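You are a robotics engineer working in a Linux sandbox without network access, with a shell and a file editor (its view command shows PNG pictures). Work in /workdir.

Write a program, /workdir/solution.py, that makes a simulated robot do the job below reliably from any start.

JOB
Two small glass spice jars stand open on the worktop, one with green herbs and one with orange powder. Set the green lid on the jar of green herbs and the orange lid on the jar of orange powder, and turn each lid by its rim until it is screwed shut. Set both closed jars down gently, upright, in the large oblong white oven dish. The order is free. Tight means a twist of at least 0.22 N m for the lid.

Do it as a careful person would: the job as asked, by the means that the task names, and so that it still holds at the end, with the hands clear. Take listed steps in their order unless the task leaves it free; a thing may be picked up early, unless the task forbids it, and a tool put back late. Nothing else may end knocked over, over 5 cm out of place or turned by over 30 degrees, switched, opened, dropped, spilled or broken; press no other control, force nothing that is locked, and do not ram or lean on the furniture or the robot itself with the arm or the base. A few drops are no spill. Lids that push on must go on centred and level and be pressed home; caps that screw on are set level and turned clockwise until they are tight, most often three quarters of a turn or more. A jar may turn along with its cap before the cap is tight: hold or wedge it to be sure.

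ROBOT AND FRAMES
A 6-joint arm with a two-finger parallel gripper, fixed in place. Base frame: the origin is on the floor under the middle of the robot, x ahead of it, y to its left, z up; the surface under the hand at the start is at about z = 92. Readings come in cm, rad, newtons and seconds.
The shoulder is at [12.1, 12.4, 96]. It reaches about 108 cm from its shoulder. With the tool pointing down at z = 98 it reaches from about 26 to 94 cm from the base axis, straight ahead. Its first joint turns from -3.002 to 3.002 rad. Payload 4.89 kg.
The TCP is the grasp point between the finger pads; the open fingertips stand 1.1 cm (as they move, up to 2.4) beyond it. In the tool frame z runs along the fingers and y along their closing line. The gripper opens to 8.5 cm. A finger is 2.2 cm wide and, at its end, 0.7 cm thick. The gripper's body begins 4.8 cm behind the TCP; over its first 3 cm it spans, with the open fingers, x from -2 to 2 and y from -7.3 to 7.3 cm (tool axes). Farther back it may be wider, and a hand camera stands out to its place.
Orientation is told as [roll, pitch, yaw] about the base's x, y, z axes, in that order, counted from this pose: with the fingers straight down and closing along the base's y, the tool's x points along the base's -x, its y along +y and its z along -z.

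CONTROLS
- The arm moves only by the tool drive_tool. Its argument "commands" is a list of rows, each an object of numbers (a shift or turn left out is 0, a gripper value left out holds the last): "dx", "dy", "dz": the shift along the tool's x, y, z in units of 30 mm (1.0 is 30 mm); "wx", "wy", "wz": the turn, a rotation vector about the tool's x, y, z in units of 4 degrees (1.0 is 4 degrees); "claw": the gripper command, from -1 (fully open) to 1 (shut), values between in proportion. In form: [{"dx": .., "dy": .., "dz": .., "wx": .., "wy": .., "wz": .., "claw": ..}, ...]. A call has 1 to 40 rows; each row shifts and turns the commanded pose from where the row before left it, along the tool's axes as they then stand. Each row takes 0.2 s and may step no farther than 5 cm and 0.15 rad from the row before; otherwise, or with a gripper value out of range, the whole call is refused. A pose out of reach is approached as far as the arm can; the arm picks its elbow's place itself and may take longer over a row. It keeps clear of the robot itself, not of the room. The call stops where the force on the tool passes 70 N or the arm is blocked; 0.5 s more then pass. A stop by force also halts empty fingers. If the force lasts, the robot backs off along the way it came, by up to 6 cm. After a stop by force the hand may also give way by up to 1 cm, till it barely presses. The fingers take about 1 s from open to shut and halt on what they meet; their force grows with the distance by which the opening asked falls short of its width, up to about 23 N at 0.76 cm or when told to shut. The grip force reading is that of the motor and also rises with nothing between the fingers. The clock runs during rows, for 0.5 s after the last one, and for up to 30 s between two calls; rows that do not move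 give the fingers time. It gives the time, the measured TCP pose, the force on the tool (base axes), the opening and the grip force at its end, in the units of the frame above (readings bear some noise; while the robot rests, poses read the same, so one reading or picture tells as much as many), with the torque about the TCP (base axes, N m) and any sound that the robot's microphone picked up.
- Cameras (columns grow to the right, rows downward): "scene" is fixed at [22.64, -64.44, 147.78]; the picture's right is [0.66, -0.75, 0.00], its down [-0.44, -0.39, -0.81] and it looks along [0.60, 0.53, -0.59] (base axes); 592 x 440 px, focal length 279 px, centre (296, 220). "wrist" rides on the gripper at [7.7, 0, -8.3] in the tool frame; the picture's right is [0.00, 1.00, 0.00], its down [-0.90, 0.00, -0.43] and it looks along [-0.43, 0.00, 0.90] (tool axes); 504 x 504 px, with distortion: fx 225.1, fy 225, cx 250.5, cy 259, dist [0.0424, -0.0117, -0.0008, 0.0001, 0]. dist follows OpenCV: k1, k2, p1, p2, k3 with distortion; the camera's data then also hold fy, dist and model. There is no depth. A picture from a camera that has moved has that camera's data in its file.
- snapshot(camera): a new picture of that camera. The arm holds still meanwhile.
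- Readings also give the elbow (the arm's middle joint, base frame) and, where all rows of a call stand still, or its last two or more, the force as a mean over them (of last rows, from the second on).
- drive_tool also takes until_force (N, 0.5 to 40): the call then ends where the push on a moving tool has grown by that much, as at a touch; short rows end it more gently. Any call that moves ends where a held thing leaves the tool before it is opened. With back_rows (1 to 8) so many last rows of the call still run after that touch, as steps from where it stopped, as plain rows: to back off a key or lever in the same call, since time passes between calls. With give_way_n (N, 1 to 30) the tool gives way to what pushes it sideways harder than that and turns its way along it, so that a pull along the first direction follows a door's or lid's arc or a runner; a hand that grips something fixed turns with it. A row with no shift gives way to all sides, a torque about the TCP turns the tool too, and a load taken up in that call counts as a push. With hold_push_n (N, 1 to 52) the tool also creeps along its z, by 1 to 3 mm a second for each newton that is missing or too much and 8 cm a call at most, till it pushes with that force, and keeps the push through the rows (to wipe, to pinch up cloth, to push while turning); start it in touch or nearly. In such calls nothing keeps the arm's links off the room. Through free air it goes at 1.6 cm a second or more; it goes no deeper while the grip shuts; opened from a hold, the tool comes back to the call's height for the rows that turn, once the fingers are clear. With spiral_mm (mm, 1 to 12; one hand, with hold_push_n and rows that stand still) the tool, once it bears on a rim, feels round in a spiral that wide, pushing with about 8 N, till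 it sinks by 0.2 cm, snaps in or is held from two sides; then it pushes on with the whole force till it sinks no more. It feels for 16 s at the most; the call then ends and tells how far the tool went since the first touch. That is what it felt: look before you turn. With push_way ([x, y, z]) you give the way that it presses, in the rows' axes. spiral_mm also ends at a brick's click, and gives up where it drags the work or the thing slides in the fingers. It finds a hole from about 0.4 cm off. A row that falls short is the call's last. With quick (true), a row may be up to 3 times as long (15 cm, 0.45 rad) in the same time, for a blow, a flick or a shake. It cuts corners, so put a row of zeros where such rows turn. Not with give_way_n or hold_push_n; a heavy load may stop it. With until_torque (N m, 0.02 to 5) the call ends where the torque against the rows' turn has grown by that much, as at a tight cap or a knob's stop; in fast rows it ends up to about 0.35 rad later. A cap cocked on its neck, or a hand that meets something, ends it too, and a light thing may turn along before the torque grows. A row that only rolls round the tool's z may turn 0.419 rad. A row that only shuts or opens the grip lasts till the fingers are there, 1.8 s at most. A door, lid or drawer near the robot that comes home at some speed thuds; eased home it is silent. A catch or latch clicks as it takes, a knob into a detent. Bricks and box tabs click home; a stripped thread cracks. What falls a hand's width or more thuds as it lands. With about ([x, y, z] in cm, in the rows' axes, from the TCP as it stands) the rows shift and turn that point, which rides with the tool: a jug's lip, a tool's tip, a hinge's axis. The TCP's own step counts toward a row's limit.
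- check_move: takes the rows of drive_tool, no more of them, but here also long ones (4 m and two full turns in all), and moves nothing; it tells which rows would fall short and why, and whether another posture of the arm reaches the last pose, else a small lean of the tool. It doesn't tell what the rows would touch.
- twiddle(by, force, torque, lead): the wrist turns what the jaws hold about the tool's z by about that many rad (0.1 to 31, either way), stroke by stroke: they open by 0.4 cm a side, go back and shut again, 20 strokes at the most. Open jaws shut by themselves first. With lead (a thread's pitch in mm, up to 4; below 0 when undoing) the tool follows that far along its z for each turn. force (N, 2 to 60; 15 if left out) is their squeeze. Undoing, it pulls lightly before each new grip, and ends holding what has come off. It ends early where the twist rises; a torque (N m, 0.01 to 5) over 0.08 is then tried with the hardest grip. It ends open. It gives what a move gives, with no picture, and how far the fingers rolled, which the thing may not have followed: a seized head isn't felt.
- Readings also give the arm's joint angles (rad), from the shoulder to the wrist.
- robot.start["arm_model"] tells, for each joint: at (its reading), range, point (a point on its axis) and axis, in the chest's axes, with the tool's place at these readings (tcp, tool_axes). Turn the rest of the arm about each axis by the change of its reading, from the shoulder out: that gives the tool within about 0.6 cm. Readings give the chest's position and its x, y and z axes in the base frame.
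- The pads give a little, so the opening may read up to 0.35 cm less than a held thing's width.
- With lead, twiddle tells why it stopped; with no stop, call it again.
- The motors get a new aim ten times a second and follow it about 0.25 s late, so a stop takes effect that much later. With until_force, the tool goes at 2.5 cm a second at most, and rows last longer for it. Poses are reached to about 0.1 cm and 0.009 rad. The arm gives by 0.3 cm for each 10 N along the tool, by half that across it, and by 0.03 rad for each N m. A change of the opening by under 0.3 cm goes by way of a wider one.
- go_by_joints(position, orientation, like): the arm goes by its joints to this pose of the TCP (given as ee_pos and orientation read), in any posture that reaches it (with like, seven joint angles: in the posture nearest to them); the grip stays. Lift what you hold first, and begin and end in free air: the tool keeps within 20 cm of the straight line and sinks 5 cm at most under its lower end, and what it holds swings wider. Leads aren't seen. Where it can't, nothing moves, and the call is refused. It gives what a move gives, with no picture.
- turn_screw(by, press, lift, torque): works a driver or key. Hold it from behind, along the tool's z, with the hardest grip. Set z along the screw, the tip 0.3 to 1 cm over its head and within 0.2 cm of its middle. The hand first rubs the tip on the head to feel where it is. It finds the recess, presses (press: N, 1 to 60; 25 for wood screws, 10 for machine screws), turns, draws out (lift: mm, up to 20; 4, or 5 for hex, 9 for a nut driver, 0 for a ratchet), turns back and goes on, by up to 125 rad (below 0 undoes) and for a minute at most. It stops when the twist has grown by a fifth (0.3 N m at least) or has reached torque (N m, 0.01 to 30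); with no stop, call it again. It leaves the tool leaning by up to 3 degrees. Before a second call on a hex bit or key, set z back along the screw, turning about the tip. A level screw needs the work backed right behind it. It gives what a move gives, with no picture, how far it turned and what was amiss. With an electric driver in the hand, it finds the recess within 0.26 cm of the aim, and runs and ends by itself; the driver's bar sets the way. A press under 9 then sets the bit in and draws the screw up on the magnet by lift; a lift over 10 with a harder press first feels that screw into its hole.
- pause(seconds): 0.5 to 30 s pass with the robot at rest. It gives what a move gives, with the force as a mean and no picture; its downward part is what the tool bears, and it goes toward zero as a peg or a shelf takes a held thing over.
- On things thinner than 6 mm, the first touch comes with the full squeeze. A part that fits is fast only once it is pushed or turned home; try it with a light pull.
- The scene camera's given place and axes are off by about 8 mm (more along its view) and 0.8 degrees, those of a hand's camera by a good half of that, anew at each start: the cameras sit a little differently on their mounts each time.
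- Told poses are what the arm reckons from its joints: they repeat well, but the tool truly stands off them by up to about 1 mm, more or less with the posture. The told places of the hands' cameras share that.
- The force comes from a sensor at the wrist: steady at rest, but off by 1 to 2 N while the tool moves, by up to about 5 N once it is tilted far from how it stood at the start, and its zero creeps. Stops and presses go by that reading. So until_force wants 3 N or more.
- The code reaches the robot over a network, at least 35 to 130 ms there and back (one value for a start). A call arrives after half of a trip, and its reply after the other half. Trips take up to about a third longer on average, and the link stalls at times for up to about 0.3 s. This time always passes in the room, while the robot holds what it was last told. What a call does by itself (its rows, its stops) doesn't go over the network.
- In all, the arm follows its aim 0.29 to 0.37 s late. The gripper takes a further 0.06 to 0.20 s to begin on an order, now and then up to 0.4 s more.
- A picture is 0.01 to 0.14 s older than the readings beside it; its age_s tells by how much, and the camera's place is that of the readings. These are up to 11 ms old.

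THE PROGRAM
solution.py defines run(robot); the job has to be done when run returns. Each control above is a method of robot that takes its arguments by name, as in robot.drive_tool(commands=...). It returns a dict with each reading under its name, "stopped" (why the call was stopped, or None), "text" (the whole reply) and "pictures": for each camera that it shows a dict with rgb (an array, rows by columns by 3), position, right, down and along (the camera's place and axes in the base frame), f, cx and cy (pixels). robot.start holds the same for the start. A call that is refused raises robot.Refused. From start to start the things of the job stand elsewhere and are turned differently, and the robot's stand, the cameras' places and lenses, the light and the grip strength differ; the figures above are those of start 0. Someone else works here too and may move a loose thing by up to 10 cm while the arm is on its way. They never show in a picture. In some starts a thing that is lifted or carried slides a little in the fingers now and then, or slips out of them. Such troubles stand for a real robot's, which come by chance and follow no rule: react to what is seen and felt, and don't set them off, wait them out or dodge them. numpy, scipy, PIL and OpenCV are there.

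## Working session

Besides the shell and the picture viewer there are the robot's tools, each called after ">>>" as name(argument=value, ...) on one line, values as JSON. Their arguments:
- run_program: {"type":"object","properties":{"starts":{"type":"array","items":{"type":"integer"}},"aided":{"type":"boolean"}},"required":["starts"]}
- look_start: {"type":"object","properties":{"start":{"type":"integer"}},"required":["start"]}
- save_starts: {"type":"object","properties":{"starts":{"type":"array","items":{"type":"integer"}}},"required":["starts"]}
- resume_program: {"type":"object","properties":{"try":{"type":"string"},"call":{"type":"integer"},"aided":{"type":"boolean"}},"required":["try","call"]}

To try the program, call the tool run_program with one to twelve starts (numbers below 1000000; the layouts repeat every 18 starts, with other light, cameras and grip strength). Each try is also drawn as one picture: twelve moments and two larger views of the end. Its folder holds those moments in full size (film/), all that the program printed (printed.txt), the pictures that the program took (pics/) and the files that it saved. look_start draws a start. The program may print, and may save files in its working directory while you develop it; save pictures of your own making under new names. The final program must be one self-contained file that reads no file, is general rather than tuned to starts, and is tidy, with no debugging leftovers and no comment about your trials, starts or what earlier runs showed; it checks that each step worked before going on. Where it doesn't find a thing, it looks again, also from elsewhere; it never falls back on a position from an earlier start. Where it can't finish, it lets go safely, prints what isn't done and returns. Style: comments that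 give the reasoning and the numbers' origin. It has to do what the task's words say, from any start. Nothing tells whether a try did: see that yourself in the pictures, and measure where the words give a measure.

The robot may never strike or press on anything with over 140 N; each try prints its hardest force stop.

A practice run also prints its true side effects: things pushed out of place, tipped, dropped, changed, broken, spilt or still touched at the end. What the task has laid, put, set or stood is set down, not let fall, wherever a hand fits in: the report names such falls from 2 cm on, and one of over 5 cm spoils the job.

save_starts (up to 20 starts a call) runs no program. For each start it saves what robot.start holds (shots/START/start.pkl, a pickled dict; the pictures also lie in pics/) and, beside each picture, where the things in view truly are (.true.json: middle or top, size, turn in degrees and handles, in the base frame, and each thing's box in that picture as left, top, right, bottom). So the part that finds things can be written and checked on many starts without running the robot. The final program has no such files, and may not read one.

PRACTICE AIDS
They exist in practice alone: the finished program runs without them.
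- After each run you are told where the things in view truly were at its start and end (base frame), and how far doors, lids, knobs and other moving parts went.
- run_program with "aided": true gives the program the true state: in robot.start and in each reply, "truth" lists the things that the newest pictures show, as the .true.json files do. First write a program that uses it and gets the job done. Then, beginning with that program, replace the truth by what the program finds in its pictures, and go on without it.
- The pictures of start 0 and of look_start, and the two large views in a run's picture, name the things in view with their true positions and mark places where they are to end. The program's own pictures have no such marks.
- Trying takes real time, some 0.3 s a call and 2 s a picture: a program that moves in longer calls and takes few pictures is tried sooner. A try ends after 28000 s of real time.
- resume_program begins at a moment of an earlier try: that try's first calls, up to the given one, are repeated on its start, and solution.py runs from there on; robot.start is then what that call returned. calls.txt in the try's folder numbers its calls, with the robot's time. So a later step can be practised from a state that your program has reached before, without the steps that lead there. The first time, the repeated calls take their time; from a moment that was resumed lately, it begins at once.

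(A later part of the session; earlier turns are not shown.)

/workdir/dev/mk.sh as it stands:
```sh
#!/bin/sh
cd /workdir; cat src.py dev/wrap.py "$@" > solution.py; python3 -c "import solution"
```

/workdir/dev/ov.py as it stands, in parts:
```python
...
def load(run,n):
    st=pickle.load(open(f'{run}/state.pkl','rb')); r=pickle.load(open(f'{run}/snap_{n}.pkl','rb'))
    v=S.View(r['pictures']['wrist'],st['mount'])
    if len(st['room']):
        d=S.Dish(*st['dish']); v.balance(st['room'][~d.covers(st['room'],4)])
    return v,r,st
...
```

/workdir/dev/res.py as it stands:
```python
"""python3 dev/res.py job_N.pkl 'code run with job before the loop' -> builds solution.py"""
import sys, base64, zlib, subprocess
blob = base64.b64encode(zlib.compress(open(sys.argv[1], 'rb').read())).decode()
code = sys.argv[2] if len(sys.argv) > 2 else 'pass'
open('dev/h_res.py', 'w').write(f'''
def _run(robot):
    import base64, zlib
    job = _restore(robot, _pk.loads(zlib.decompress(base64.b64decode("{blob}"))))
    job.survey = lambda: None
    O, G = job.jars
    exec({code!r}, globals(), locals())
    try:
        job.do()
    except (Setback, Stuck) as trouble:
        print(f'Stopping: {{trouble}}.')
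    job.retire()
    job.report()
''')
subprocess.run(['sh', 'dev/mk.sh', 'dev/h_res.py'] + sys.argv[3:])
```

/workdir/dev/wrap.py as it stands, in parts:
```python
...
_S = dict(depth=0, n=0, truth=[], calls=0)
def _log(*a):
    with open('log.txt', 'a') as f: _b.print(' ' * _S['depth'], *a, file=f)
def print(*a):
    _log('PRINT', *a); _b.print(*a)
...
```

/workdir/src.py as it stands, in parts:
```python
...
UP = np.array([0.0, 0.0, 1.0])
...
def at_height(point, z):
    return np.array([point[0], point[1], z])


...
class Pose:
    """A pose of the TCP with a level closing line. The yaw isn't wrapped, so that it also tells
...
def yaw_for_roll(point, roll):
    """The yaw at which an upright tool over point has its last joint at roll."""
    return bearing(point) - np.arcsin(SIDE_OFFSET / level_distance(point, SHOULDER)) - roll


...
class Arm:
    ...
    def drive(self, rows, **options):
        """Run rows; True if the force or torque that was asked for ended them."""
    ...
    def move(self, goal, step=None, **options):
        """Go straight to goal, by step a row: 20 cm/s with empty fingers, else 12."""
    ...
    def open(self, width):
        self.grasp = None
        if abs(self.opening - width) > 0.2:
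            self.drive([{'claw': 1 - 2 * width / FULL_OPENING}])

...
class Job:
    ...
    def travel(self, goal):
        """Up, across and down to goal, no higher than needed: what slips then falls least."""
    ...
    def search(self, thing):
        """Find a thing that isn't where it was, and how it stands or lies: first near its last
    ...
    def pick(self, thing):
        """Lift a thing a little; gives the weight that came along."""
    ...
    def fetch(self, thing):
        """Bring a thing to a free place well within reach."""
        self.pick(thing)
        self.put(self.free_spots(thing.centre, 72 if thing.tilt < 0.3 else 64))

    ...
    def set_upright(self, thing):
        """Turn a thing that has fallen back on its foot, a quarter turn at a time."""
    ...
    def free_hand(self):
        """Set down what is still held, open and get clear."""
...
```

```bash
cd /workdir; cat > dev/h_drop.py <<'EOF'

def _truth_of(job, name, near):
    t = [x for x in job.arm.reading.get('truth', []) if x['name'] == name]
    t = sorted(t, key=lambda x: np.linalg.norm(np.array(x['centre']) - near))
    return t and (t[0]['centre'], t[0].get('tilt'))
def _retry(job, f, n=4):
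    for _ in range(n):
        try:
            job.free_hand(); f(); return True
        except Setback as s: print('  setback', s)
        except Stuck as s: print('  stuck', s); return False
    return False
def drops(job, thing, places):
    for x, y, z, lean in places:
        if not _retry(job, lambda: job.pick(thing)): break
        p = np.array([x, y, z], float); yaw = yaw_for_roll(p, 0.3)
        try:
            job.travel(Pose(at_height(p, max(z, 108)), yaw, lean)); job.arm.move(Pose(p, yaw, lean))
        except Setback as s: print('  early', s)
        job.arm.open(8.0); thing.fallen = True; job.arm.drive([{}] * 10)
        c0 = _S['calls']; _log('DROP', x, y, z, lean)
        try: job.free_hand(); job.search(thing)
        except (Setback, Stuck) as s: print('  search', s)
        job.arm.drive([{}])
        print('drop', (x, y, z, lean), 'seen', thing.centre, thing.axis, 'true', _truth_of(job, 'lid' if isinstance(thing, Lid) else 'spice jar', thing.centre))
        ok = _retry(job, lambda: job.set_upright(thing))
        print('   ->', ok, thing.centre, 'true', _truth_of(job, 'lid' if isinstance(thing, Lid) else 'spice jar', thing.centre), 'calls', _S['calls'] - c0)
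        if not ok: break
    job.do = lambda: None
EOF
python3 dev/res.py runs/042_start40/job_22.pkl "drops(job, O.lid, [(60,2,108,1.2),(62,0,106,-1.2),(58,0,108,1.5),(55,-30,108,1.2),(60,0,108,0.9),(55,-30,108,-1.4)])" dev/h_drop.py
```

```text
(no output)
```

>>> resume_program(try="042_start40", call=22, aided=true)

```text
start 40: the program ran to its end; ended at 343 s after 170 calls; force stops 0; side effects: spice jar/cap on the floor; spice jar/cap was dropped, not set down; picture: runs/045_start40/film.png
truly, at the start (base frame, cm): spice jar middle [70.4, -18.4, 97.0], turned -140.0 degrees; spice jar middle [68.2, -5.1, 97.0], turned -79.0 degrees; oven dish middle [55.4, -29.9, 95.0], turned -33.0 degrees
truly, at the end (base frame, cm): spice jar middle [70.4, -18.4, 97.0], turned -140.0 degrees; spice jar middle [68.2, -5.1, 97.0], turned -79.0 degrees; oven dish middle [55.4, -29.9, 95.0], turned -33.0 degrees; lid middle [81.3, -6.3, 92.9], turned -45.0 degrees
truly, parts that move: sweet pepper tuna can ring pull turns from 0 (shut) to 95 (open) degrees: -0 at the start, -0 to -0 on the way, -0 at the end
drop (60, 2, 108, 1.2) seen [61.56  0.75 92.9 ] [0. 0. 1.] true ([61.6, 0.7, 92.9], 180)
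   -> True [60.02  3.01 92.9 ] true ([60.1, 3.1, 92.9], 0) calls 53
drop (62, 0, 106, -1.2) seen [60.01  1.11 92.9 ] [0. 0. 1.] true ([60.1, 1.1, 92.9], 180)
   -> True [59.95  3.03 92.9 ] true ([60.1, 3.2, 92.9], 0) calls 54
  search a move was refused: row 1 steps farther than a row can; nothing moved
drop (58, 0, 108, 1.5) seen [ 56.64   0.93 107.89] [ 0.82 -0.57  0.07] true ([81.3, -6.3, 92.9], 0)
  setback a move was refused: row 1 steps farther than a row can; nothing moved
  setback a move was refused: row 1 steps farther than a row can; nothing moved
  setback a move was refused: row 1 steps farther than a row can; nothing moved
  setback a move was refused: row 1 steps farther than a row can; nothing moved
   -> False [ 56.64   0.93 107.89] true ([81.3, -6.3, 92.9], 0) calls 2
The jar of orange powder is NOT DONE: its lid is not screwed on; its lid was not felt to take 0.22 N m; it does not stand in the dish.
The jar of green herbs is NOT DONE: its lid is not screwed on; its lid was not felt to take 0.22 N m; it does not stand in the dish.
```

```bash
cd /workdir; cat >> dev/h_drop.py <<'EOF'
def on_edge(job, lid):
    lid.axis = -UP
    job.fetch(lid); lid.fallen = True
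    job.search(lid); job.arm.drive([{}])
    print('edge seen', lid.centre, lid.axis, 'true', _truth_of(job, 'lid', lid.centre)); c0 = _S['calls']
    ok = _retry(job, lambda: job.set_upright(lid))
    print('   ->', ok, lid.centre, 'true', _truth_of(job, 'lid', lid.centre), 'calls', _S['calls'] - c0)
EOF
python3 dev/res.py runs/042_start40/job_22.pkl "on_edge(job, O.lid); on_edge(job, G.lid); drops(job, G.lid, [(55,-30,108,1.1),(60,-34,107,0.3),(48,-17,105,0.0),(57,-18.5,105,0.0)])" dev/h_drop.py
```

```text
(no output)
```

>>> resume_program(try="042_start40", call=22, aided=true)

```text
start 40: the program ran to its end; ended at 720 s after 360 calls; force stops 0; side effects: spice jar/cap was dropped, not set down; picture: runs/046_start40/film.png
truly, at the start (base frame, cm): spice jar middle [70.4, -18.4, 97.0], turned -140.0 degrees; spice jar middle [68.2, -5.1, 97.0], turned -79.0 degrees; oven dish middle [55.4, -29.9, 95.0], turned -33.0 degrees
truly, at the end (base frame, cm): spice jar middle [70.4, -18.4, 97.0], turned -140.0 degrees; spice jar middle [68.2, -5.1, 97.0], turned -79.0 degrees; oven dish middle [55.4, -29.9, 95.0], turned -33.0 degrees; lid middle [53.9, -2.9, 92.9], turned 142.0 degrees; lid middle [65.9, 9.0, 92.9], turned -41.0 degrees
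truly, parts that move: sweet pepper tuna can ring pull turns from 0 (shut) to 95 (open) degrees: -0 at the start, -0 to -0 on the way, -0 at the end
edge seen [66.06  9.15 93.95] [0.79 0.61 0.  ] true ([66.1, 9.1, 94.0], 90)
   -> True [65.81  9.01 92.9 ] true ([65.9, 9.0, 92.9], 0) calls 27
edge seen [56.8   0.16 93.95] [-0.95 -0.32  0.  ] true ([56.9, 0.2, 94.0], 90)
   -> True [56.93  0.04 92.9 ] true ([57.0, 0.0, 92.9], 0) calls 27
drop (55, -30, 108, 1.1) seen [ 56.68 -32.6   93.5 ] [0. 0. 1.] true ([56.7, -32.6, 93.5], 180)
   -> True [ 41.92 -48.01  92.9 ] true ([41.8, -47.9, 92.9], 0) calls 52
drop (60, -34, 107, 0.3) seen [ 59.4  -33.06  93.5 ] [0. 0. 1.] true ([59.5, -33.0, 93.5], 0)
   -> True [ 59.41 -33.1   93.5 ] true ([59.5, -33.0, 93.5], 0) calls 17
drop (48, -17, 105, 0.0) seen [ 49.02 -19.75  93.5 ] [0. 0. 1.] true ([49.1, -19.8, 93.5], 180)
   -> True [54.1  -2.99 92.9 ] true ([54.0, -2.9, 92.9], 0) calls 53
drop (57, -18.5, 105, 0.0) seen [ 54.47 -22.41  93.5 ] [0. 0. 1.] true ([54.5, -22.4, 93.5], 180)
   -> True [53.97 -2.97 92.9 ] true ([53.9, -2.9, 92.9], 0) calls 53
The jar of orange powder is NOT DONE: its lid is not screwed on; its lid was not felt to take 0.22 N m; it does not stand in the dish.
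The jar of green herbs is NOT DONE: its lid is not screwed on; its lid was not felt to take 0.22 N m; it does not stand in the dish.
```

```bash
cd /workdir; python3 dev/res.py runs/042_start40/job_80.pkl "drops(job, O, [(55,-30,108,0.3),(52,-27,108,-0.4),(57,-18.5,107.5,0.0),(49,-19,107.5,0.0),(61,-22,107.5,0.0)])" dev/h_drop.py
```

```text
(no output)
```

>>> resume_program(try="042_start40", call=80, aided=true)

```text
start 40: the program ran to its end; ended at 451 s after 176 calls; force stops 0; side effects: casserole dish was pushed out of place; spice jar was dropped, not set down; spice jar was let fall 7 cm into its place; picture: runs/047_start40/film.png
truly, at the start (base frame, cm): spice jar middle [70.4, -18.4, 97.0], turned -140.0 degrees; spice jar middle [68.2, -5.1, 97.0], turned -79.0 degrees; oven dish middle [55.4, -29.9, 95.0], turned -33.0 degrees
truly, at the end (base frame, cm): spice jar middle [70.4, -18.4, 97.0], turned -140.0 degrees; spice jar middle [61.0, -22.0, 97.0], turned -6.0 degrees; oven dish middle [49.6, -39.2, 95.0], turned -22.0 degrees; lid middle [61.0, -22.0, 101.5], turned 41.0 degrees; lid middle [81.3, -6.3, 92.9], turned -45.0 degrees; measuring jug middle [94.9, -29.6, 98.3], turned -51.0 degrees; sweet pepper tuna can lid middle [81.8, -57.1, 100.2], turned -51.0 degrees
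truly, parts that move: sweet pepper tuna can ring pull turns from 0 (shut) to 95 (open) degrees: -0 at the start, -0 to -0 on the way, -0 at the end
drop (55, -30, 108, 0.3) seen [ 56.76 -18.19  94.75] [0.22 0.97 0.  ] true ([56.8, -18.6, 94.2], 90)
   -> True [59.95 -9.02 97.2 ] true ([60.6, -9.2, 97.0], 0) calls 27
drop (52, -27, 108, -0.4) seen [ 61.89 -16.47  94.15] [0.06 1.   0.  ] true ([63.4, -16.7, 94.2], 90)
  setback something was in the way
   -> True [ 56.9  -15.02  97.2 ] true ([56.8, -15.0, 97.0], 0) calls 37
drop (57, -18.5, 107.5, 0.0) seen [ 57.01 -18.66  97.2 ] [0. 0. 1.] true ([57.0, -18.6, 97.0], 0)
   -> True [ 57.01 -18.66  97.2 ] true ([57.0, -18.6, 97.0], 0) calls 8
drop (49, -19, 107.5, 0.0) seen [ 49.   -19.04  97.2 ] [0. 0. 1.] true ([49.0, -19.0, 97.0], 0)
   -> True [ 49.   -19.04  97.2 ] true ([49.0, -19.0, 97.0], 0) calls 8
drop (61, -22, 107.5, 0.0) seen [ 60.94 -21.98  97.2 ] [0. 0. 1.] true ([61.0, -22.0, 97.0], 0)
   -> True [ 60.94 -21.98  97.2 ] true ([61.0, -22.0, 97.0], 0) calls 8
The jar of orange powder is NOT DONE: it does not stand in the dish.
The jar of green herbs is NOT DONE: its lid is not screwed on; its lid was not felt to take 0.22 N m; it does not stand in the dish.
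```

```bash
cd /workdir; grep -v "fit_lid\|snap\|pinpoint\|weigh" runs/047_start40/log.txt | cut -c1-185 | sed -n '14,100p'
```

```text
  #11 3 t 158.2 68.57 -5.56 101.8 o 0.0 -0.002 0.7 F -0.1 0.5 2.5 M 0.0 0.07 0.0 op 3.85 32.8 j6 -1.005  s 68.7 -5.5 97.0 69.0 0 l 68.7 -5.5 101.5 117.0 0
  #12 3 t 159.5 68.57 -5.58 101.79 o 0.0 -0.004 0.702 F -0.4 3.0 16.8 M 0.29 0.08 0.0 op 3.85 32.4 j6 -1.007  s 68.7 -5.5 97.0 69.0 0 l 68.7 -5.5 101.5 117.0 0
   #13 4 t 161.0 68.58 -5.6 101.79 o 0.0 -0.002 0.702 F -0.5 3.1 16.9 M 0.22 0.08 0.01 op 3.85 32.9 j6 -1.007  s 68.7 -5.5 97.0 69.0 0 l 68.7 -5.5 101.5 117.0 0
 < pick -16.43
 #14 3 t 162.4 68.53 -5.62 107.18 o 0.0 0.005 0.7 F 0.8 -0.3 -0.9 M 0.04 0.12 -0.02 op 3.85 32.5 j6 -1.004  s 68.6 -5.6 102.4 69.0 0 l 68.6 -5.5 106.8 117.0 0
 #15 16 t 166.3 55.01 -29.91 108.29 o 0.009 0.309 -1.089 F 2.7 3.5 4.5 M 0.53 -0.1 -0.04 op 3.85 33.1 j6 0.255  s 54.5 -28.8 103.2 -31.0 15 l 55.0 -29.9 107.5 16.0 15
 #16 1 t 167.2 55.07 -30.03 108.26 o 0.007 0.299 -1.081 F 3.2 3.4 11.4 M 0.53 -0.15 -0.06 op 3.85 32.6 j6 0.248  s 54.6 -28.9 103.2 -31.0 16 l 55.0 -30.0 107.5 16.0 16
 #17 1 t 169.2 55.06 -30.07 108.28 o 0.007 0.299 -1.082 F -0.3 -0.6 0.8 M 0.08 -0.04 -0.02 op 7.99 0.1 j6 0.25 
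 #18 10 t 172.0 55.06 -30.07 108.27 o 0.007 0.299 -1.082 F 0.3 -0.5 0.9 M 0.07 0.05 0.02 op 7.99 0.2 j6 0.25 
 DROP 55 -30 108 0.3
 STATE 18
 > search <jar of orange powder [ 54.19 -28.38 106.75] ax[ 0.14 -0.26  0.96]>
  #19 3 t 173.3 55.02 -29.96 117.44 o -0.014 0.29 -1.082 F 0.4 -0.5 0.7 M 0.06 0.04 -0.03 op 7.99 0.1 j6 0.26 
  #20 16 t 177.3 54.22 -28.37 118.0 o -0.003 -0.003 -2.868 F 0.0 -0.1 0.3 M 0.02 -0.01 -0.02 op 7.99 0.0 j6 2.094 
    rim [ 0.04 84.  ]
  #22 18 t 181.7 54.2 -28.35 117.98 o 0.002 -0.005 -0.773 F 0.1 0.1 -0.3 M -0.02 0.02 0.0 op 7.99 0.2 j6 -0.002 
    rim [ 0.02 84.  ]
  #24 18 t 186.2 54.23 -28.38 117.99 o 0.005 0.0 1.325 F 0.7 0.0 0.0 M -0.02 0.11 0.02 op 7.99 0.1 j6 -2.098 
    rim [ 0. 84.]
  > locate [V3,V4,V5] <jar of orange powder [ 54.19 -28.38 106.75] ax[ 0.14 -0.26  0.96]>
  < locate True
 #26 1 t 187.8 54.23 -28.38 117.98 o 0.005 0.0 1.325 F 0.6 -0.2 0.0 M 0.02 0.09 0.0 op 7.99 0.1 j6 -2.096 
 PRINT drop (55, -30, 108, 0.3) seen [ 56.76 -18.19  94.75] [0.22 0.97 0.  ] true ([56.8, -18.6, 94.2], 90)
 STATE 26
 > set_upright <jar of orange powder [ 56.76 -18.19  94.75] ax[0.22 0.97 0.  ]>
  > fetch <jar of orange powder [ 56.76 -18.19  94.75] ax[0.22 0.97 0.  ]>
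   > pick <jar of orange powder [ 56.76 -18.19  94.75] ax[0.22 0.97 0.  ]>
    #27 1 t 189.1 54.23 -28.38 117.98 o 0.005 0.0 1.325 F 0.5 -0.3 0.2 M 0.03 0.08 0.0 op 6.7 0.0 j6 -2.096 
    = plan_grasp <jar of orange powder [ 56.76 -18.19  94.75] ax[0.22 0.97 0.  ]> -> P([ 57.09 -16.71  95.67] y1.35 l0.79)
    > find <jar of orange powder [ 56.76 -18.19  94.75] ax[0.22 0.97 0.  ]> 1.35
     #28 6 t 191.0 58.99 -6.5 117.99 o 0.001 0.005 1.349 F 0.3 -0.5 -0.1 M 0.08 0.02 -0.01 op 6.7 0.0 j6 -1.723 
     #29 3 t 192.3 58.99 -6.61 107.17 o 0.0 -0.005 1.349 F 0.4 -0.2 0.2 M 0.03 0.06 0.01 op 6.7 0.0 j6 -1.73 
    = plan_grasp <jar of orange powder [ 56.72 -18.45  94.75] ax[0.22 0.97 0.  ]> -> P([ 57.06 -16.97  95.67] y1.35 l0.79)
    #31 7 t 194.7 57.11 -16.91 107.22 o -0.002 0.785 1.341 F 0.5 -0.1 -0.5 M -0.11 0.1 -0.02 op 6.7 0.1 j6 -1.602  s 56.8 -18.6 94.2 -11.0 90 l 57.7 -14.2 94.2 -11.0 90
    #32 14 until_f=6.00 t 198.2 57.1 -16.98 100.42 o -0.002 0.787 1.34 F 0.7 0.3 0.5 M -0.03 0.08 -0.05 op 6.7 0.2 j6 -1.602  s 56.8 -18.6 94.2 -11.0 90 l 57.7 -14.2 94.2 -11.0 90
    #33 10 until_f=6.00 t 201.0 57.11 -16.99 95.68 o -0.002 0.787 1.342 F 0.9 -0.1 0.3 M -0.01 0.12 -0.08 op 6.7 0.1 j6 -1.602  s 56.8 -18.6 94.2 -11.0 90 l 57.7 -14.2 94.2 -11.0 90
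     #34 4 t 202.5 57.12 -16.99 95.68 o -0.002 0.787 1.34 F 0.8 0.4 0.6 M -0.03 0.11 -0.05 op 6.7 0.1 j6 -1.602  s 56.8 -18.6 94.2 -11.0 90 l 57.7 -14.2 94.2 -11.0 90
    #35 1 t 204.7 57.12 -16.98 95.7 o -0.002 0.787 1.347 F 0.6 0.1 0.3 M -0.05 0.07 -0.04 op 4.33 32.3 j6 -1.611  s 56.7 -18.6 94.1 -11.0 90 l 57.6 -14.2 94.1 -11.0 90
    #36 3 t 206.0 57.04 -17.05 98.16 o 0.0 0.787 1.347 F 0.5 0.2 -1.8 M -0.1 0.1 -0.06 op 4.33 32.8 j6 -1.614  s 56.6 -18.6 96.6 -11.0 90 l 57.5 -14.3 96.6 -11.0 90
    #37 2 t 207.2 57.04 -16.93 97.68 o 0.005 0.782 1.344 F 0.7 0.2 -1.2 M -0.04 0.08 -0.06 op 4.33 32.7 j6 -1.602  s 56.7 -18.5 96.1 -13.0 90 l 57.6 -14.1 96.2 -12.0 90
     #38 4 t 208.7 57.05 -16.93 97.68 o 0.005 0.782 1.346 F 0.6 0.2 -1.1 M -0.04 0.07 -0.05 op 4.33 32.8 j6 -1.604  s 56.7 -18.5 96.1 -12.0 90 l 57.6 -14.1 96.2 -12.0 90
   < pick 1.80
   > put a16
    = plan_put a16 -> P([59.07 -8.8  98.72] y-0.21 l-0.79)
    #39 4 t 210.5 57.06 -16.95 106.77 o 0.002 0.78 1.344 F 0.8 0.1 -1.5 M -0.05 0.11 -0.08 op 4.33 32.1 j6 -1.606  s 56.7 -18.5 105.2 -12.0 90 l 57.6 -14.2 105.2 -12.0 90
    #40 19 t 215.0 58.98 -8.77 106.71 o 0.002 -0.789 -0.211 F 0.5 0.8 -2.2 M -0.13 0.0 -0.07 op 4.14 29.3 j6 -0.22  s 60.5 -9.1 105.0 -175.0 1 l 60.5 -9.1 109.4 -128.0 1
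    #41 12 until_f=6.00 t 218.2 59.1 -8.8 100.66 o 0.001 -0.787 -0.209 F 0.4 0.4 -1.8 M -0.08 0.06 -0.04 op 4.14 28.3 j6 -0.222  s 60.6 -9.1 98.9 -175.0 0 l 60.6 -9.1 103.4 -127.0 0
    #42 20 until_f=4.00 t 222.0 59.09 -8.87 98.76 o -0.006 -0.782 -0.204 F 0.8 0.3 -0.3 M -0.06 0.01 -0.05 op 4.14 28.9 j6 -0.225 STOP16: force on tool  s 60.6 -9.2 97.0 -175.0 0 l 60.6
    #43 7 until_f=4.00 t 223.2 59.01 -8.82 98.77 o 0.0 -0.789 -0.208 F 0.4 0.2 0.1 M -0.16 0.02 -0.05 op 4.14 29.0 j6 -0.223 STOP3: force on tool c s 60.6 -9.2 97.0 -175.0 0 l 60.5 -9.2
    #44 1 t 224.6 59.01 -8.82 98.77 o 0.0 -0.789 -0.208 F 0.4 0.8 0.2 M -0.09 0.06 -0.06 op 6.73 0.1 j6 -0.223  s 60.6 -9.2 97.0 -175.0 0 l 60.6 -9.2 101.5 -128.0 0
    #45 5 t 226.3 59.09 -8.87 105.94 o 0.0 -0.787 -0.208 F 0.6 0.5 -1.3 M -0.1 -0.05 -0.07 op 6.73 0.1 j6 -0.223  s 60.6 -9.2 97.0 -175.0 0 l 60.6 -9.2 101.5 -128.0 0
 PRINT    -> True [59.95 -9.02 97.2 ] true ([60.6, -9.2, 97.0], 0) calls 27
 STATE 45
 #46 1 t 227.2 59.05 -8.85 107.18 o 0.0 -0.787 -0.208 F 0.4 1.0 -0.7 M -0.16 -0.02 -0.13 op 6.73 0.0 j6 -0.223  s 60.6 -9.2 97.0 -175.0 0 l 60.6 -9.2 101.5 -128.0 0
 > pick <jar of orange powder [59.95 -9.02 97.2 ] ax[-0.  0.  1.]>
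  = plan_grasp <jar of orange powder [59.95 -9.02 97.2 ] ax[-0.  0.  1.]> -> P([59.95 -9.02 99.1 ] y-0.21 l0.00)
  > find <jar of orange powder [59.95 -9.02 97.2 ] ax[-0.  0.  1.]> -0.21
   #47 7 t 229.4 67.36 -10.31 107.19 o 0.004 0.006 -0.211 F 0.4 -0.3 -0.2 M 0.02 0.04 -0.01 op 6.73 0.1 j6 -0.173 
     rim [-0.05 26.  ]
   = find_dish [V7] -> Dish([ 61.16 -43.55] 138.1)
  = plan_grasp <jar of orange powder [60.5  -9.17 97.2 ] ax[-0.  0.  1.]> -> P([60.5  -9.17 99.1 ] y-0.21 l0.00)
  #49 2 t 231.0 60.55 -9.18 107.22 o -0.002 -0.005 -0.211 F 0.4 -0.1 0.2 M 0.05 0.08 -0.02 op 6.73 0.1 j6 -0.199  s 60.6 -9.2 97.0 -175.0 0 l 60.6 -9.2 101.5 -128.0 0
  #50 3 until_f=6.00 t 232.3 60.51 -9.21 105.85 o -0.002 -0.002 -0.211 F 0.2 -0.4 0.8 M 0.04 0.04 0.0 op 6.73 0.0 j6 -0.199  s 60.6 -9.2 97.0 -175.0 0 l 60.6 -9.2 101.5 -128.0 0
  #52 14 until_f=6.00 t 236.1 60.52 -9.17 99.13 o 0.004 0.005 -0.211 F 0.2 -0.4 0.5 M 0.05 0.05 -0.01 op 6.73 0.0 j6 -0.201  s 60.6 -9.2 97.0 -175.0 0 l 60.6 -9.2 101.5 -128.0 0
   #53 4 t 237.6 60.53 -9.18 99.14 o 0.004 0.005 -0.211 F 0.4 -0.3 0.4 M 0.03 0.07 0.0 op 6.73 0.0 j6 -0.201  s 60.6 -9.2 97.0 -175.0 0 l 60.6 -9.2 101.5 -128.0 0
  #54 1 t 239.8 60.47 -9.17 99.14 o 0.004 0.005 -0.208 F 0.4 -0.4 0.5 M 0.05 0.05 0.0 op 4.14 32.5 j6 -0.206  s 60.6 -9.2 97.0 -176.0 0 l 60.6 -9.2 101.5 -128.0 0
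  #55 3 t 241.1 60.46 -9.15 101.71 o -0.004 -0.002 -0.208 F 0.4 -0.5 -1.6 M 0.07 0.05 -0.03 op 4.14 32.3 j6 -0.202  s 60.6 -9.2 99.5 -176.0 1 l 60.6 -9.2 104.0 -128.0 1
  #56 3 t 242.4 60.5 -9.16 101.05 o 0.004 0.005 -0.208 F 0.3 -0.6 -0.7 M 0.1 0.04 0.0 op 4.14 31.8 j6 -0.204  s 60.6 -9.2 98.9 -176.0 0 l 60.6 -9.2 103.4 -128.0 0
   #57 4 t 244.0 60.49 -9.15 101.06 o 0.004 0.005 -0.208 F 0.2 -0.5 -1.1 M 0.08 0.03 -0.01 op 4.14 32.3 j6 -0.204  s 60.6 -9.2 98.9 -176.0 0 l 60.6 -9.2 103.4 -128.0 0
 < pick 1.29
 #58 3 t 245.3 60.47 -9.16 107.98 o -0.003 0.007 -0.208 F 0.3 -0.2 -1.6 M 0.02 0.04 -0.01 op 4.14 32.0 j6 -0.202  s 60.6 -9.2 105.8 -176.0 0 l 60.6 -9.2 110.3 -128.0 0
 #59 9 t 247.8 52.07 -26.93 108.07 o 0.0 -0.402 -1.084 F 0.9 0.4 -1.9 M -0.07 0.13 -0.05 op 4.14 32.2 j6 0.34  s 52.5 -27.8 106.1 136.0 23 l 51.7 -26.2 110.2 -176.0 23
 #60 1 t 248.8 52.0 -27.0 107.89 o -0.002 -0.402 -1.084 F 0.8 0.0 -1.8 M -0.03 0.12 -0.02 op 4.14 31.9 j6 0.337  s 52.4 -27.8 106.0 136.0 23 l 51.6 -26.3 110.1 -176.0 23
 #61 1 t 250.3 52.0 -27.0 107.89 o -0.002 -0.402 -1.084 F 0.7 -0.1 -0.8 M -0.05 0.09 -0.01 op 7.99 0.0 j6 0.337  heard: thud, thud
 #62 10 t 253.0 52.0 -27.0 107.89 o -0.002 -0.402 -1.084 F 0.5 0.3 -0.6 M -0.09 0.06 -0.02 op 7.99 0.2 j6 0.337 
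 DROP 52 -27 108 -0.4
 STATE 62
 > search <jar of orange powder [ 52.37 -27.7  106.12] ax[-0.18  0.35  0.92]>
  #63 3 t 254.4 51.92 -27.02 118.06 o -0.002 -0.402 -1.084 F 0.1 0.8 -1.0 M -0.18 0.02 -0.03 op 7.99 0.1 j6 0.335 
  #64 16 t 258.3 52.42 -27.77 117.99 o 0.0 0.005 -2.887 F 0.6 -0.1 -0.2 M 0.01 0.09 0.01 op 7.99 0.0 j6 2.094 
    rim [-0.04 60.  ]
  #66 18 t 262.8 52.44 -27.78 118.04 o 0.002 0.004 -0.785 F 0.2 0.0 -0.3 M 0.0 0.03 0.0 op 7.99 0.0 j6 -0.005 
    rim [-0.02 67.69]
  #68 18 t 267.2 52.34 -27.65 117.98 o 0.0 -0.002 1.316 F 0.1 0.3 -0.1 M -0.04 0.01 -0.01 op 7.99 0.0 j6 -2.105 
    rim [-0.03 44.  ]
  > locate [V9,V10,V11] <jar of orange powder [ 52.37 -27.7  106.12] ax[-0.18  0.35  0.92]>
  < locate True
```

View /workdir/runs/047_start40/film.png

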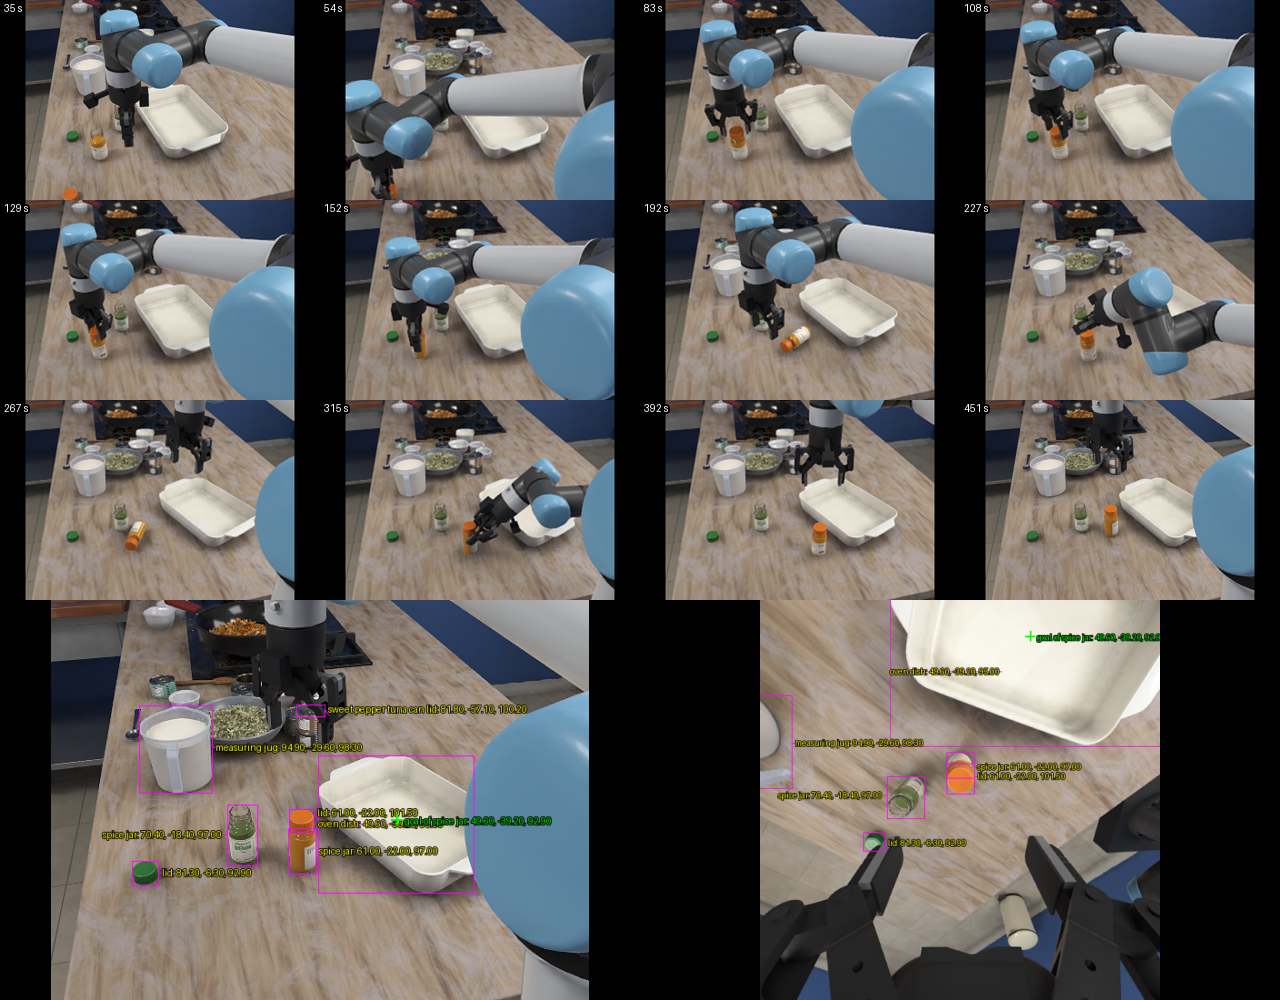

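```bash
cd /workdir; cut -c1-200 runs/047_start40/log.txt | sed -n '1,26p'
```

```text
 STATE 0
 #1 1 t 143.5 68.75 -5.51 102.36 o -0.011 -0.002 0.639 F 0.4 0.0 0.4 M 0.01 0.06 0.01 op 6.73 0.0 j6 -0.939  s 68.7 -5.6 97.0 69.0 0 l 68.7 -5.6 101.5 117.0 0
 #2 2 t 144.7 68.74 -5.5 107.17 o 0.0 -0.002 0.639 F 0.6 0.3 0.1 M -0.03 0.09 -0.03 op 6.73 0.1 j6 -0.941  s 68.7 -5.6 97.0 69.0 0 l 68.7 -5.6 101.5 117.0 0
 > pick <jar of orange powder [68.81 -5.51 97.2 ] ax[0. 0. 1.]>
  = plan_grasp <jar of orange powder [68.81 -5.51 97.2 ] ax[0. 0. 1.]> -> P([68.81 -5.51 99.1 ] y0.70 l0.00)
  > find <jar of orange powder [68.81 -5.51 97.2 ] ax[0. 0. 1.]> 0.70
   #3 2 t 145.8 74.32 -0.45 107.2 o 0.0 0.002 0.7 F -0.1 -0.1 0.5 M 0.02 -0.03 0.0 op 6.73 0.0 j6 -0.904 
   #4 snap 1
    = fit_lid [V1] orange lid [ 68.61  -5.51 101.5 ] [0. 0. 1.] a2 -> [[ 68.58  -5.6  101.5 ],[0. 0. 1.],0.31]
   = pinpoint V1 <jar of orange powder [68.81 -5.51 97.2 ] ax[0. 0. 1.]> -> [[ 68.58  -5.6  101.5 ],True]
  = plan_grasp <jar of orange powder [68.58 -5.6  97.2 ] ax[0. 0. 1.]> -> P([68.58 -5.6  99.1 ] y0.70 l0.00)
  #5 2 t 147.4 68.55 -5.66 107.21 o 0.0 -0.003 0.7 F 0.2 -0.2 0.3 M 0.06 0.05 0.0 op 6.73 0.1 j6 -1.007  s 68.7 -5.6 97.0 69.0 0 l 68.7 -5.6 101.5 117.0 0
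  #6 3 until_f=6.00 t 148.7 68.54 -5.64 105.87 o 0.0 -0.001 0.7 F -0.1 -0.1 0.7 M 0.0 -0.02 0.02 op 6.73 0.0 j6 -1.005  s 68.7 -5.6 97.0 69.0 0 l 68.7 -5.6 101.5 117.0 0
  #7 snap 2
   = fit_lid [V2] orange lid [ 67.67  -6.6  101.5 ] [0. 0. 1.] a2 -> [[ 68.43  -5.74 101.5 ],[0. 0. 1.],0.78]
  = pinpoint V2 <jar of orange powder [67.6  -6.49 97.2 ] ax[0. 0. 1.]> -> [[ 68.43  -5.74 101.5 ],True]
  #8 14 until_f=6.00 t 152.5 68.59 -5.58 99.15 o 0.002 0.0 0.691 F 0.2 -0.5 0.4 M 0.08 0.04 0.01 op 6.73 0.0 j6 -0.997  s 68.7 -5.6 97.0 69.0 0 l 68.7 -5.6 101.5 117.0 0
   #9 4 t 154.0 68.59 -5.58 99.18 o 0.002 0.0 0.691 F 0.5 -0.2 0.2 M 0.03 0.09 0.0 op 6.73 0.0 j6 -0.997  s 68.7 -5.6 97.0 69.0 0 l 68.7 -5.6 101.5 117.0 0
  = weigh  -> -0.50
  #10 1 t 156.2 68.6 -5.59 99.19 o 0.002 0.0 0.691 F 0.5 -0.6 0.7 M 0.09 0.1 0.0 op 4.29 32.5 j6 -0.997  s 68.7 -5.5 97.0 69.0 0 l 68.7 -5.5 101.5 117.0 0
  #11 3 t 158.2 68.57 -5.56 101.8 o 0.0 -0.002 0.7 F -0.1 0.5 2.5 M 0.0 0.07 0.0 op 3.85 32.8 j6 -1.005  s 68.7 -5.5 97.0 69.0 0 l 68.7 -5.5 101.5 117.0 0
  #12 3 t 159.5 68.57 -5.58 101.79 o 0.0 -0.004 0.702 F -0.4 3.0 16.8 M 0.29 0.08 0.0 op 3.85 32.4 j6 -1.007  s 68.7 -5.5 97.0 69.0 0 l 68.7 -5.5 101.5 117.0 0
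   #13 4 t 161.0 68.58 -5.6 101.79 o 0.0 -0.002 0.702 F -0.5 3.1 16.9 M 0.22 0.08 0.01 op 3.85 32.9 j6 -1.007  s 68.7 -5.5 97.0 69.0 0 l 68.7 -5.5 101.5 117.0 0
  = weigh  -> -16.93
 < pick -16.43
 #14 3 t 162.4 68.53 -5.62 107.18 o 0.0 0.005 0.7 F 0.8 -0.3 -0.9 M 0.04 0.12 -0.02 op 3.85 32.5 j6 -1.004  s 68.6 -5.6 102.4 69.0 0 l 68.6 -5.5 106.8 117.0 0
```

```bash
cd /workdir; cat > dev/slides.py <<'EOF'
import re, glob, sys
pat = re.compile(r'#(\d+) (\d+) (.*?)t ([\d.]+) (\S+) (\S+) (\S+) o (\S+) (\S+) (\S+) F (\S+) (\S+) (\S+) M \S+ \S+ \S+ op (\S+) (\S+) j6 \S+(.*)')
for f in sorted(glob.glob('runs/*/log.txt')):
    if f[5:8] < sys.argv[1]: continue
    prev = None; n = 0
    for l in open(f):
        m = pat.search(l)
        if not m: continue
        z, lean, op, g = float(m[7]), float(m[9]), float(m[14]), float(m[15])
        if 'hold' in m[3] or g < 10 or abs(lean) > 0.1: prev = None; continue
        th = {k: (float(c), float(t)) for k, c, t in re.findall(r' ([sl]) \S+ \S+ (\S+) \S+ (\d+)', m[16])}
        key = 'l' if 3.7 < op < 3.97 and prev is None else 's' if prev is None else prev[0]
        if key in th:
            d = z - th[key][0]
            if prev and prev[1] is not None and abs(d - prev[1]) > 0.25: print(f[5:-8], '#' + m[1], key, f'slide {d - prev[1]:.2f} z {prev[2]}->{z} op {op} G {g} Fz {m[13]} tilt {th[key][1]}', m[3])
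            prev = (key, d, z)
        elif prev and op < 2: print(f[5:-8], '#' + m[1], key, f'OUT z {prev[2]}->{z} rows {m[2]}'); prev = None
EOF
python3 dev/slides.py 000 | tail -50; ls -d runs/*/log.txt | wc -l
```

```text
035_start37 #50 l slide -0.40 z 107.22->107.22 op 3.89 G 40.3 Fz 0.4 tilt 0.0 
036_start42 #33 l slide 1.00 z 107.21->107.21 op 3.88 G 29.9 Fz 0.3 tilt 0.0 
036_start44 #88 s slide 1.92 z 99.2->101.12 op 4.23 G 22.7 Fz 1.5 tilt 0.0 
036_start44 #150 s OUT z 107.68->107.74 rows 13
036_start45 #109 l slide -0.45 z 107.21->107.16 op 3.84 G 42.7 Fz 0.6 tilt 0.0 
036_start46 #34 l slide 12.74 z 107.17->107.21 op 0.0 G 25.4 Fz -0.2 tilt 0.0 
039_start40 #115 s OUT z 107.76->107.69 rows 12
039_start48 #93 s slide 8.55 z 101.04->107.69 op 0.0 G 21.3 Fz -0.3 tilt 0.0 
039_start48 #114 s slide 0.62 z 107.67->107.59 op 4.15 G 26.5 Fz -1.4 tilt 0.0 
039_start49 #35 l slide 1.00 z 96.41->107.21 op 3.87 G 36.9 Fz -0.6 tilt 0.0 
039_start49 #122 l slide 1.00 z 107.19->107.19 op 3.87 G 38.2 Fz -0.1 tilt 0.0 
039_start52 #35 l slide 1.05 z 107.22->107.27 op 3.89 G 30.6 Fz -0.3 tilt 0.0 
042_start40 #117 l slide -1.11 z 107.22->107.21 op 3.85 G 30.7 Fz 0.5 tilt 0.0 
042_start47 #36 l slide -0.50 z 96.46->107.16 op 3.84 G 43.1 Fz -0.9 tilt 2.0 
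042_start47 #37 l slide -0.68 z 107.16->107.08 op 3.84 G 44.0 Fz -0.7 tilt 2.0 
046_start40 #229 l slide -0.40 z 108.09->107.89 op 3.85 G 31.4 Fz -0.2 tilt 0.0 
047_start40 #11 s slide 2.61 z 99.19->101.8 op 3.85 G 32.8 Fz 2.5 tilt 0.0 
047_start40 #113 s slide 0.63 z 108.0->107.93 op 4.14 G 32.4 Fz -0.8 tilt 0.0 
81
```

```bash
cd /workdir; for a in "039_start52 35" "042_start40 117" "042_start47 36"; do set -- $a; echo == $1; grep -A7 -B1 " #$2 " runs/$1/log.txt | grep -v "pinpoint\|snap\|weigh\|rim \[" | cut -c1-200; done
```

```text
== 039_start52
    #34 5 t 59.9 71.99 2.79 107.22 o -0.002 -0.001 -2.559 F 0.6 0.4 -0.9 M -0.05 0.09 0.0 op 3.85 30.1 j6 2.396  l 72.1 2.8 105.7 -45.0 0
    #35 40 t 68.7 70.62 -11.09 107.27 o 0.0 0.002 2.163 F 0.3 0.4 -0.3 M -0.06 0.04 0.02 op 3.89 30.6 j6 -2.539  l 70.7 -11.2 104.7 -134.0 0
    = fit_lid [V13] orange lid [ 70.64 -11.11 105.71] [-0.  0.  1.] a2 -> [[ 70.55 -11.17 104.59],[-0.  0.  1.],0.66]
   #37 1 t 70.0 70.62 -11.11 108.45 o 0.0 0.002 2.163 F -0.1 0.4 -0.9 M -0.04 -0.01 -0.01 op 3.89 30.7 j6 -2.538  l 70.7 -11.2 105.9 -134.0 0
   #38 4 t 71.6 75.19 -17.29 108.51 o 0.0 0.001 2.171 F -0.1 0.5 -0.5 M -0.07 -0.01 0.01 op 3.89 30.2 j6 -2.606  s 75.2 -17.3 97.0 -129.0 0 l 75.3 -17.4 106.0 -134.0 0
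   #39 1 t 72.6 75.2 -17.29 107.46 o 0.0 0.002 2.163 F 0.4 1.0 0.4 M -0.13 0.05 0.02 op 3.89 30.3 j6 -2.597  s 75.2 -17.3 97.0 -129.0 0 l 75.3 -17.4 104.9 -134.0 0
   #40 3 t 74.0 75.2 -17.29 107.47 o 0.0 0.002 2.163 F 0.4 0.5 0.6 M -0.06 0.06 0.01 op 3.89 30.7 j6 -2.597  s 75.2 -17.3 97.0 -129.0 0 l 75.3 -17.4 104.9 -134.0 0
== 042_start40
    #116 5 t 200.1 81.2 -6.3 107.22 o -0.002 -0.003 0.536 F 0.6 0.2 -0.2 M -0.03 0.09 -0.02 op 3.89 32.2 j6 -0.799  l 81.3 -6.2 105.6 -46.0 0
    #117 14 t 203.7 65.96 -12.16 107.21 o 0.004 0.0 2.124 F 0.4 0.0 0.5 M 0.01 0.08 0.0 op 3.85 30.7 j6 -2.543  l 65.9 -12.1 106.7 44.0 0
    = fit_lid [V19] green lid [ 65.98 -12.19 105.58] [0. 0. 1.] a2 -> [[ 65.9  -12.24 106.86],[0. 0. 1.],0.57]
   #119 4 t 205.4 70.46 -18.42 107.24 o -0.003 -0.003 2.115 F 0.2 0.4 0.4 M -0.06 0.05 0.02 op 3.85 31.3 j6 -2.597  s 70.4 -18.4 97.0 -140.0 0 l 70.4 -18.3 106.7 43.0 0
   #120 5 until_f=6.00 t 207.1 70.5 -18.33 105.17 o 0.004 0.002 2.122 F 0.4 -0.1 0.0 M 0.02 0.04 0.01 op 3.85 31.4 j6 -2.599  s 70.4 -18.4 97.0 -140.0 0 l 70.4 -18.3 104.6 43.0 0
    #121 4 t 208.7 70.5 -18.34 105.16 o 0.004 0.002 2.122 F 0.5 -0.3 0.4 M 0.04 0.06 0.01 op 3.85 31.2 j6 -2.599  s 70.4 -18.4 97.0 -140.0 0 l 70.4 -18.3 104.6 43.0 0
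== 042_start47
   > find <jar of orange powder [59.25 -9.39 97.  ] ax[0. 0. 1.]> 2.18
    #36 5 t 58.4 68.44 6.61 107.16 o -0.002 -0.005 -2.508 F 0.0 0.1 -0.9 M -0.02 0.01 -0.02 op 3.84 43.1 j6 2.398  l 68.4 6.5 106.1 -42.0 2
    #37 40 t 67.1 55.17 -3.2 107.08 o -0.003 0.002 2.175 F -0.2 -0.2 -0.7 M 0.0 0.0 -0.01 op 3.84 44.0 j6 -2.517  l 55.2 -3.2 106.7 -134.0 2
    = fit_lid [V13] orange lid [ 55.16  -3.19 105.49] [-0.  0.  1.] a2 -> [[ 55.2   -3.17 106.91],[-0.  0.  1.],0.62]
   #39 4 t 68.9 59.31 -9.47 107.15 o -0.003 0.0 2.173 F -0.4 -0.2 -0.4 M -0.01 -0.03 -0.02 op 3.84 44.0 j6 -2.601  s 59.4 -9.6 97.0 29.0 0 l 59.3 -9.5 106.8 -134.0 2
   #40 5 until_f=6.00 t 70.5 59.38 -9.39 104.97 o 0.003 0.003 2.182 F -0.2 -0.3 0.1 M 0.01 0.0 0.02 op 3.84 44.1 j6 -2.602  s 59.4 -9.6 97.0 29.0 0 l 59.4 -9.4 104.6 -133.0 2
    #41 4 t 72.1 59.37 -9.39 104.96 o 0.003 0.003 2.182 F 0.0 -0.2 0.1 M 0.0 0.02 0.0 op 3.84 44.0 j6 -2.602  s 59.4 -9.6 97.0 29.0 0 l 59.4 -9.4 104.6 -133.0 2
```

```bash
cd /workdir; ls runs/042_start47/pics | head -8; ls runs/042_start47/film | head -5; head -c 600 runs/042_start47/calls.txt; python3 - <<'EOF'
import pickle,glob
r=pickle.load(open('runs/042_start47/snap_1.pkl','rb')); print(r.keys()); print(r.get('truth',[])[:2])
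EOF
```

```text
000_scene.json
000_scene.png
000_wrist.json
000_wrist.png
003_wrist.json
003_wrist.png
006_wrist.json
006_wrist.png
00_0s.png
01_17s.png
02_47s.png
03_67s.png
04_96s.png
1 2.9 s drive_tool
2 3.8 s drive_tool
3 3.9 s snapshot
4 5.9 s drive_tool
5 6.0 s snapshot
6 8.1 s drive_tool
7 8.2 s snapshot
8 11.5 s drive_tool
9 11.6 s snapshot
10 14.3 s drive_tool
11 14.4 s snapshot
12 16.5 s drive_tool
13 16.6 s snapshot
14 18.7 s drive_tool
15 18.8 s snapshot
16 24.4 s drive_tool
17 26.1 s drive_tool
18 26.2 s snapshot
19 30.6 s drive_tool
20 30.7 s snapshot
21 35.0 s drive_tool
22 35.1 s snapshot
23 38.2 s drive_tool
24 39.6 s drive_tool
25 41.3 s drive_tool
26 41.4 s snapshot
27 42.8 s drive_tool
28 47.5 s drive_tool
29 47.5 s snapshot
30 49.5 s drive_tool
31 51.0 s dict_keys(['stopped', 'text', 'taken', 'truth', 'pictures', 'pose'])
[{'name': 'spice jar', 'centre': [84.4, -18.1, 97.0], 'size': [4.3, 4.3, 10.0], 'yaw': -26.0, 'tilt': 0, 'foot_top_z': [92.0, 102.0]}, {'name': 'spice jar', 'centre': [59.4, -9.6, 97.0], 'size': [4.3, 4.3, 10.0], 'yaw': 29.0, 'tilt': 0, 'foot_top_z': [92.0, 102.0]}]
```

```bash
cd /workdir; cat > dev/moved.py <<'EOF'
# things whose true place differs between the first pictures that show them, before the arm touches anything
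import pickle, glob, re, numpy as np, sys
for d in sorted(glob.glob('runs/*_start*')):
    if d[5:8] < sys.argv[1] or not glob.glob(d + '/snap_13.pkl'): continue
    seen = {}
    for n in range(1, 14):
        for t in pickle.load(open(f'{d}/snap_{n}.pkl', 'rb')).get('truth', []):
            if t['name'] in ('spice jar', 'lid', 'oven dish') and t['centre'][2] < 99:
                c = np.array(t['centre'][:2]); L = seen.setdefault(t['name'], [])
                if all(np.linalg.norm(c - x) > 0.5 for x, _ in L): L.append((c, n))
    for k, L in seen.items():
        if len(L) > (1 if k == 'oven dish' else 2): print(d, k, L)
EOF
python3 dev/moved.py 020
```

```text
runs/035_start37 lid [(array([72.1,  2.8]), 1), (array([ 88.4, -13.4]), 1), (array([70.9, -0.9]), 13)]
runs/035_start38 lid [(array([65.1,  9.9]), 1), (array([81.3, -6.4]), 1), (array([60.9,  7. ]), 13)]
runs/039_start40 lid [(array([65. ,  9.9]), 1), (array([81.3, -6.3]), 1), (array([61. ,  8.1]), 13)]
runs/045_start40 lid [(array([65. ,  9.9]), 1), (array([81.3, -6.3]), 1), (array([61.6,  0.7]), 3), (array([60.1,  3.1]), 8), (array([60.1,  1.1]), 11)]
runs/046_start40 lid [(array([65. ,  9.9]), 1), (array([81.3, -6.3]), 1), (array([66.1,  9.1]), 2), (array([56.9,  0.2]), 8)]
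runs/047_start40 spice jar [(array([ 70.4, -18.4]), 1), (array([68.7, -5.6]), 1), (array([ 56.8, -18.6]), 3), (array([60.6, -9.2]), 7), (array([ 63.4, -16.7]), 9)]
runs/047_start40 oven dish [(array([ 55.4, -29.9]), 1), (array([ 49.6, -39.2]), 3)]
runs/047_start40 lid [(array([81.3, -6.3]), 1), (array([ 57.7, -14.2]), 3), (array([ 62.1, -12.4]), 9)]
```

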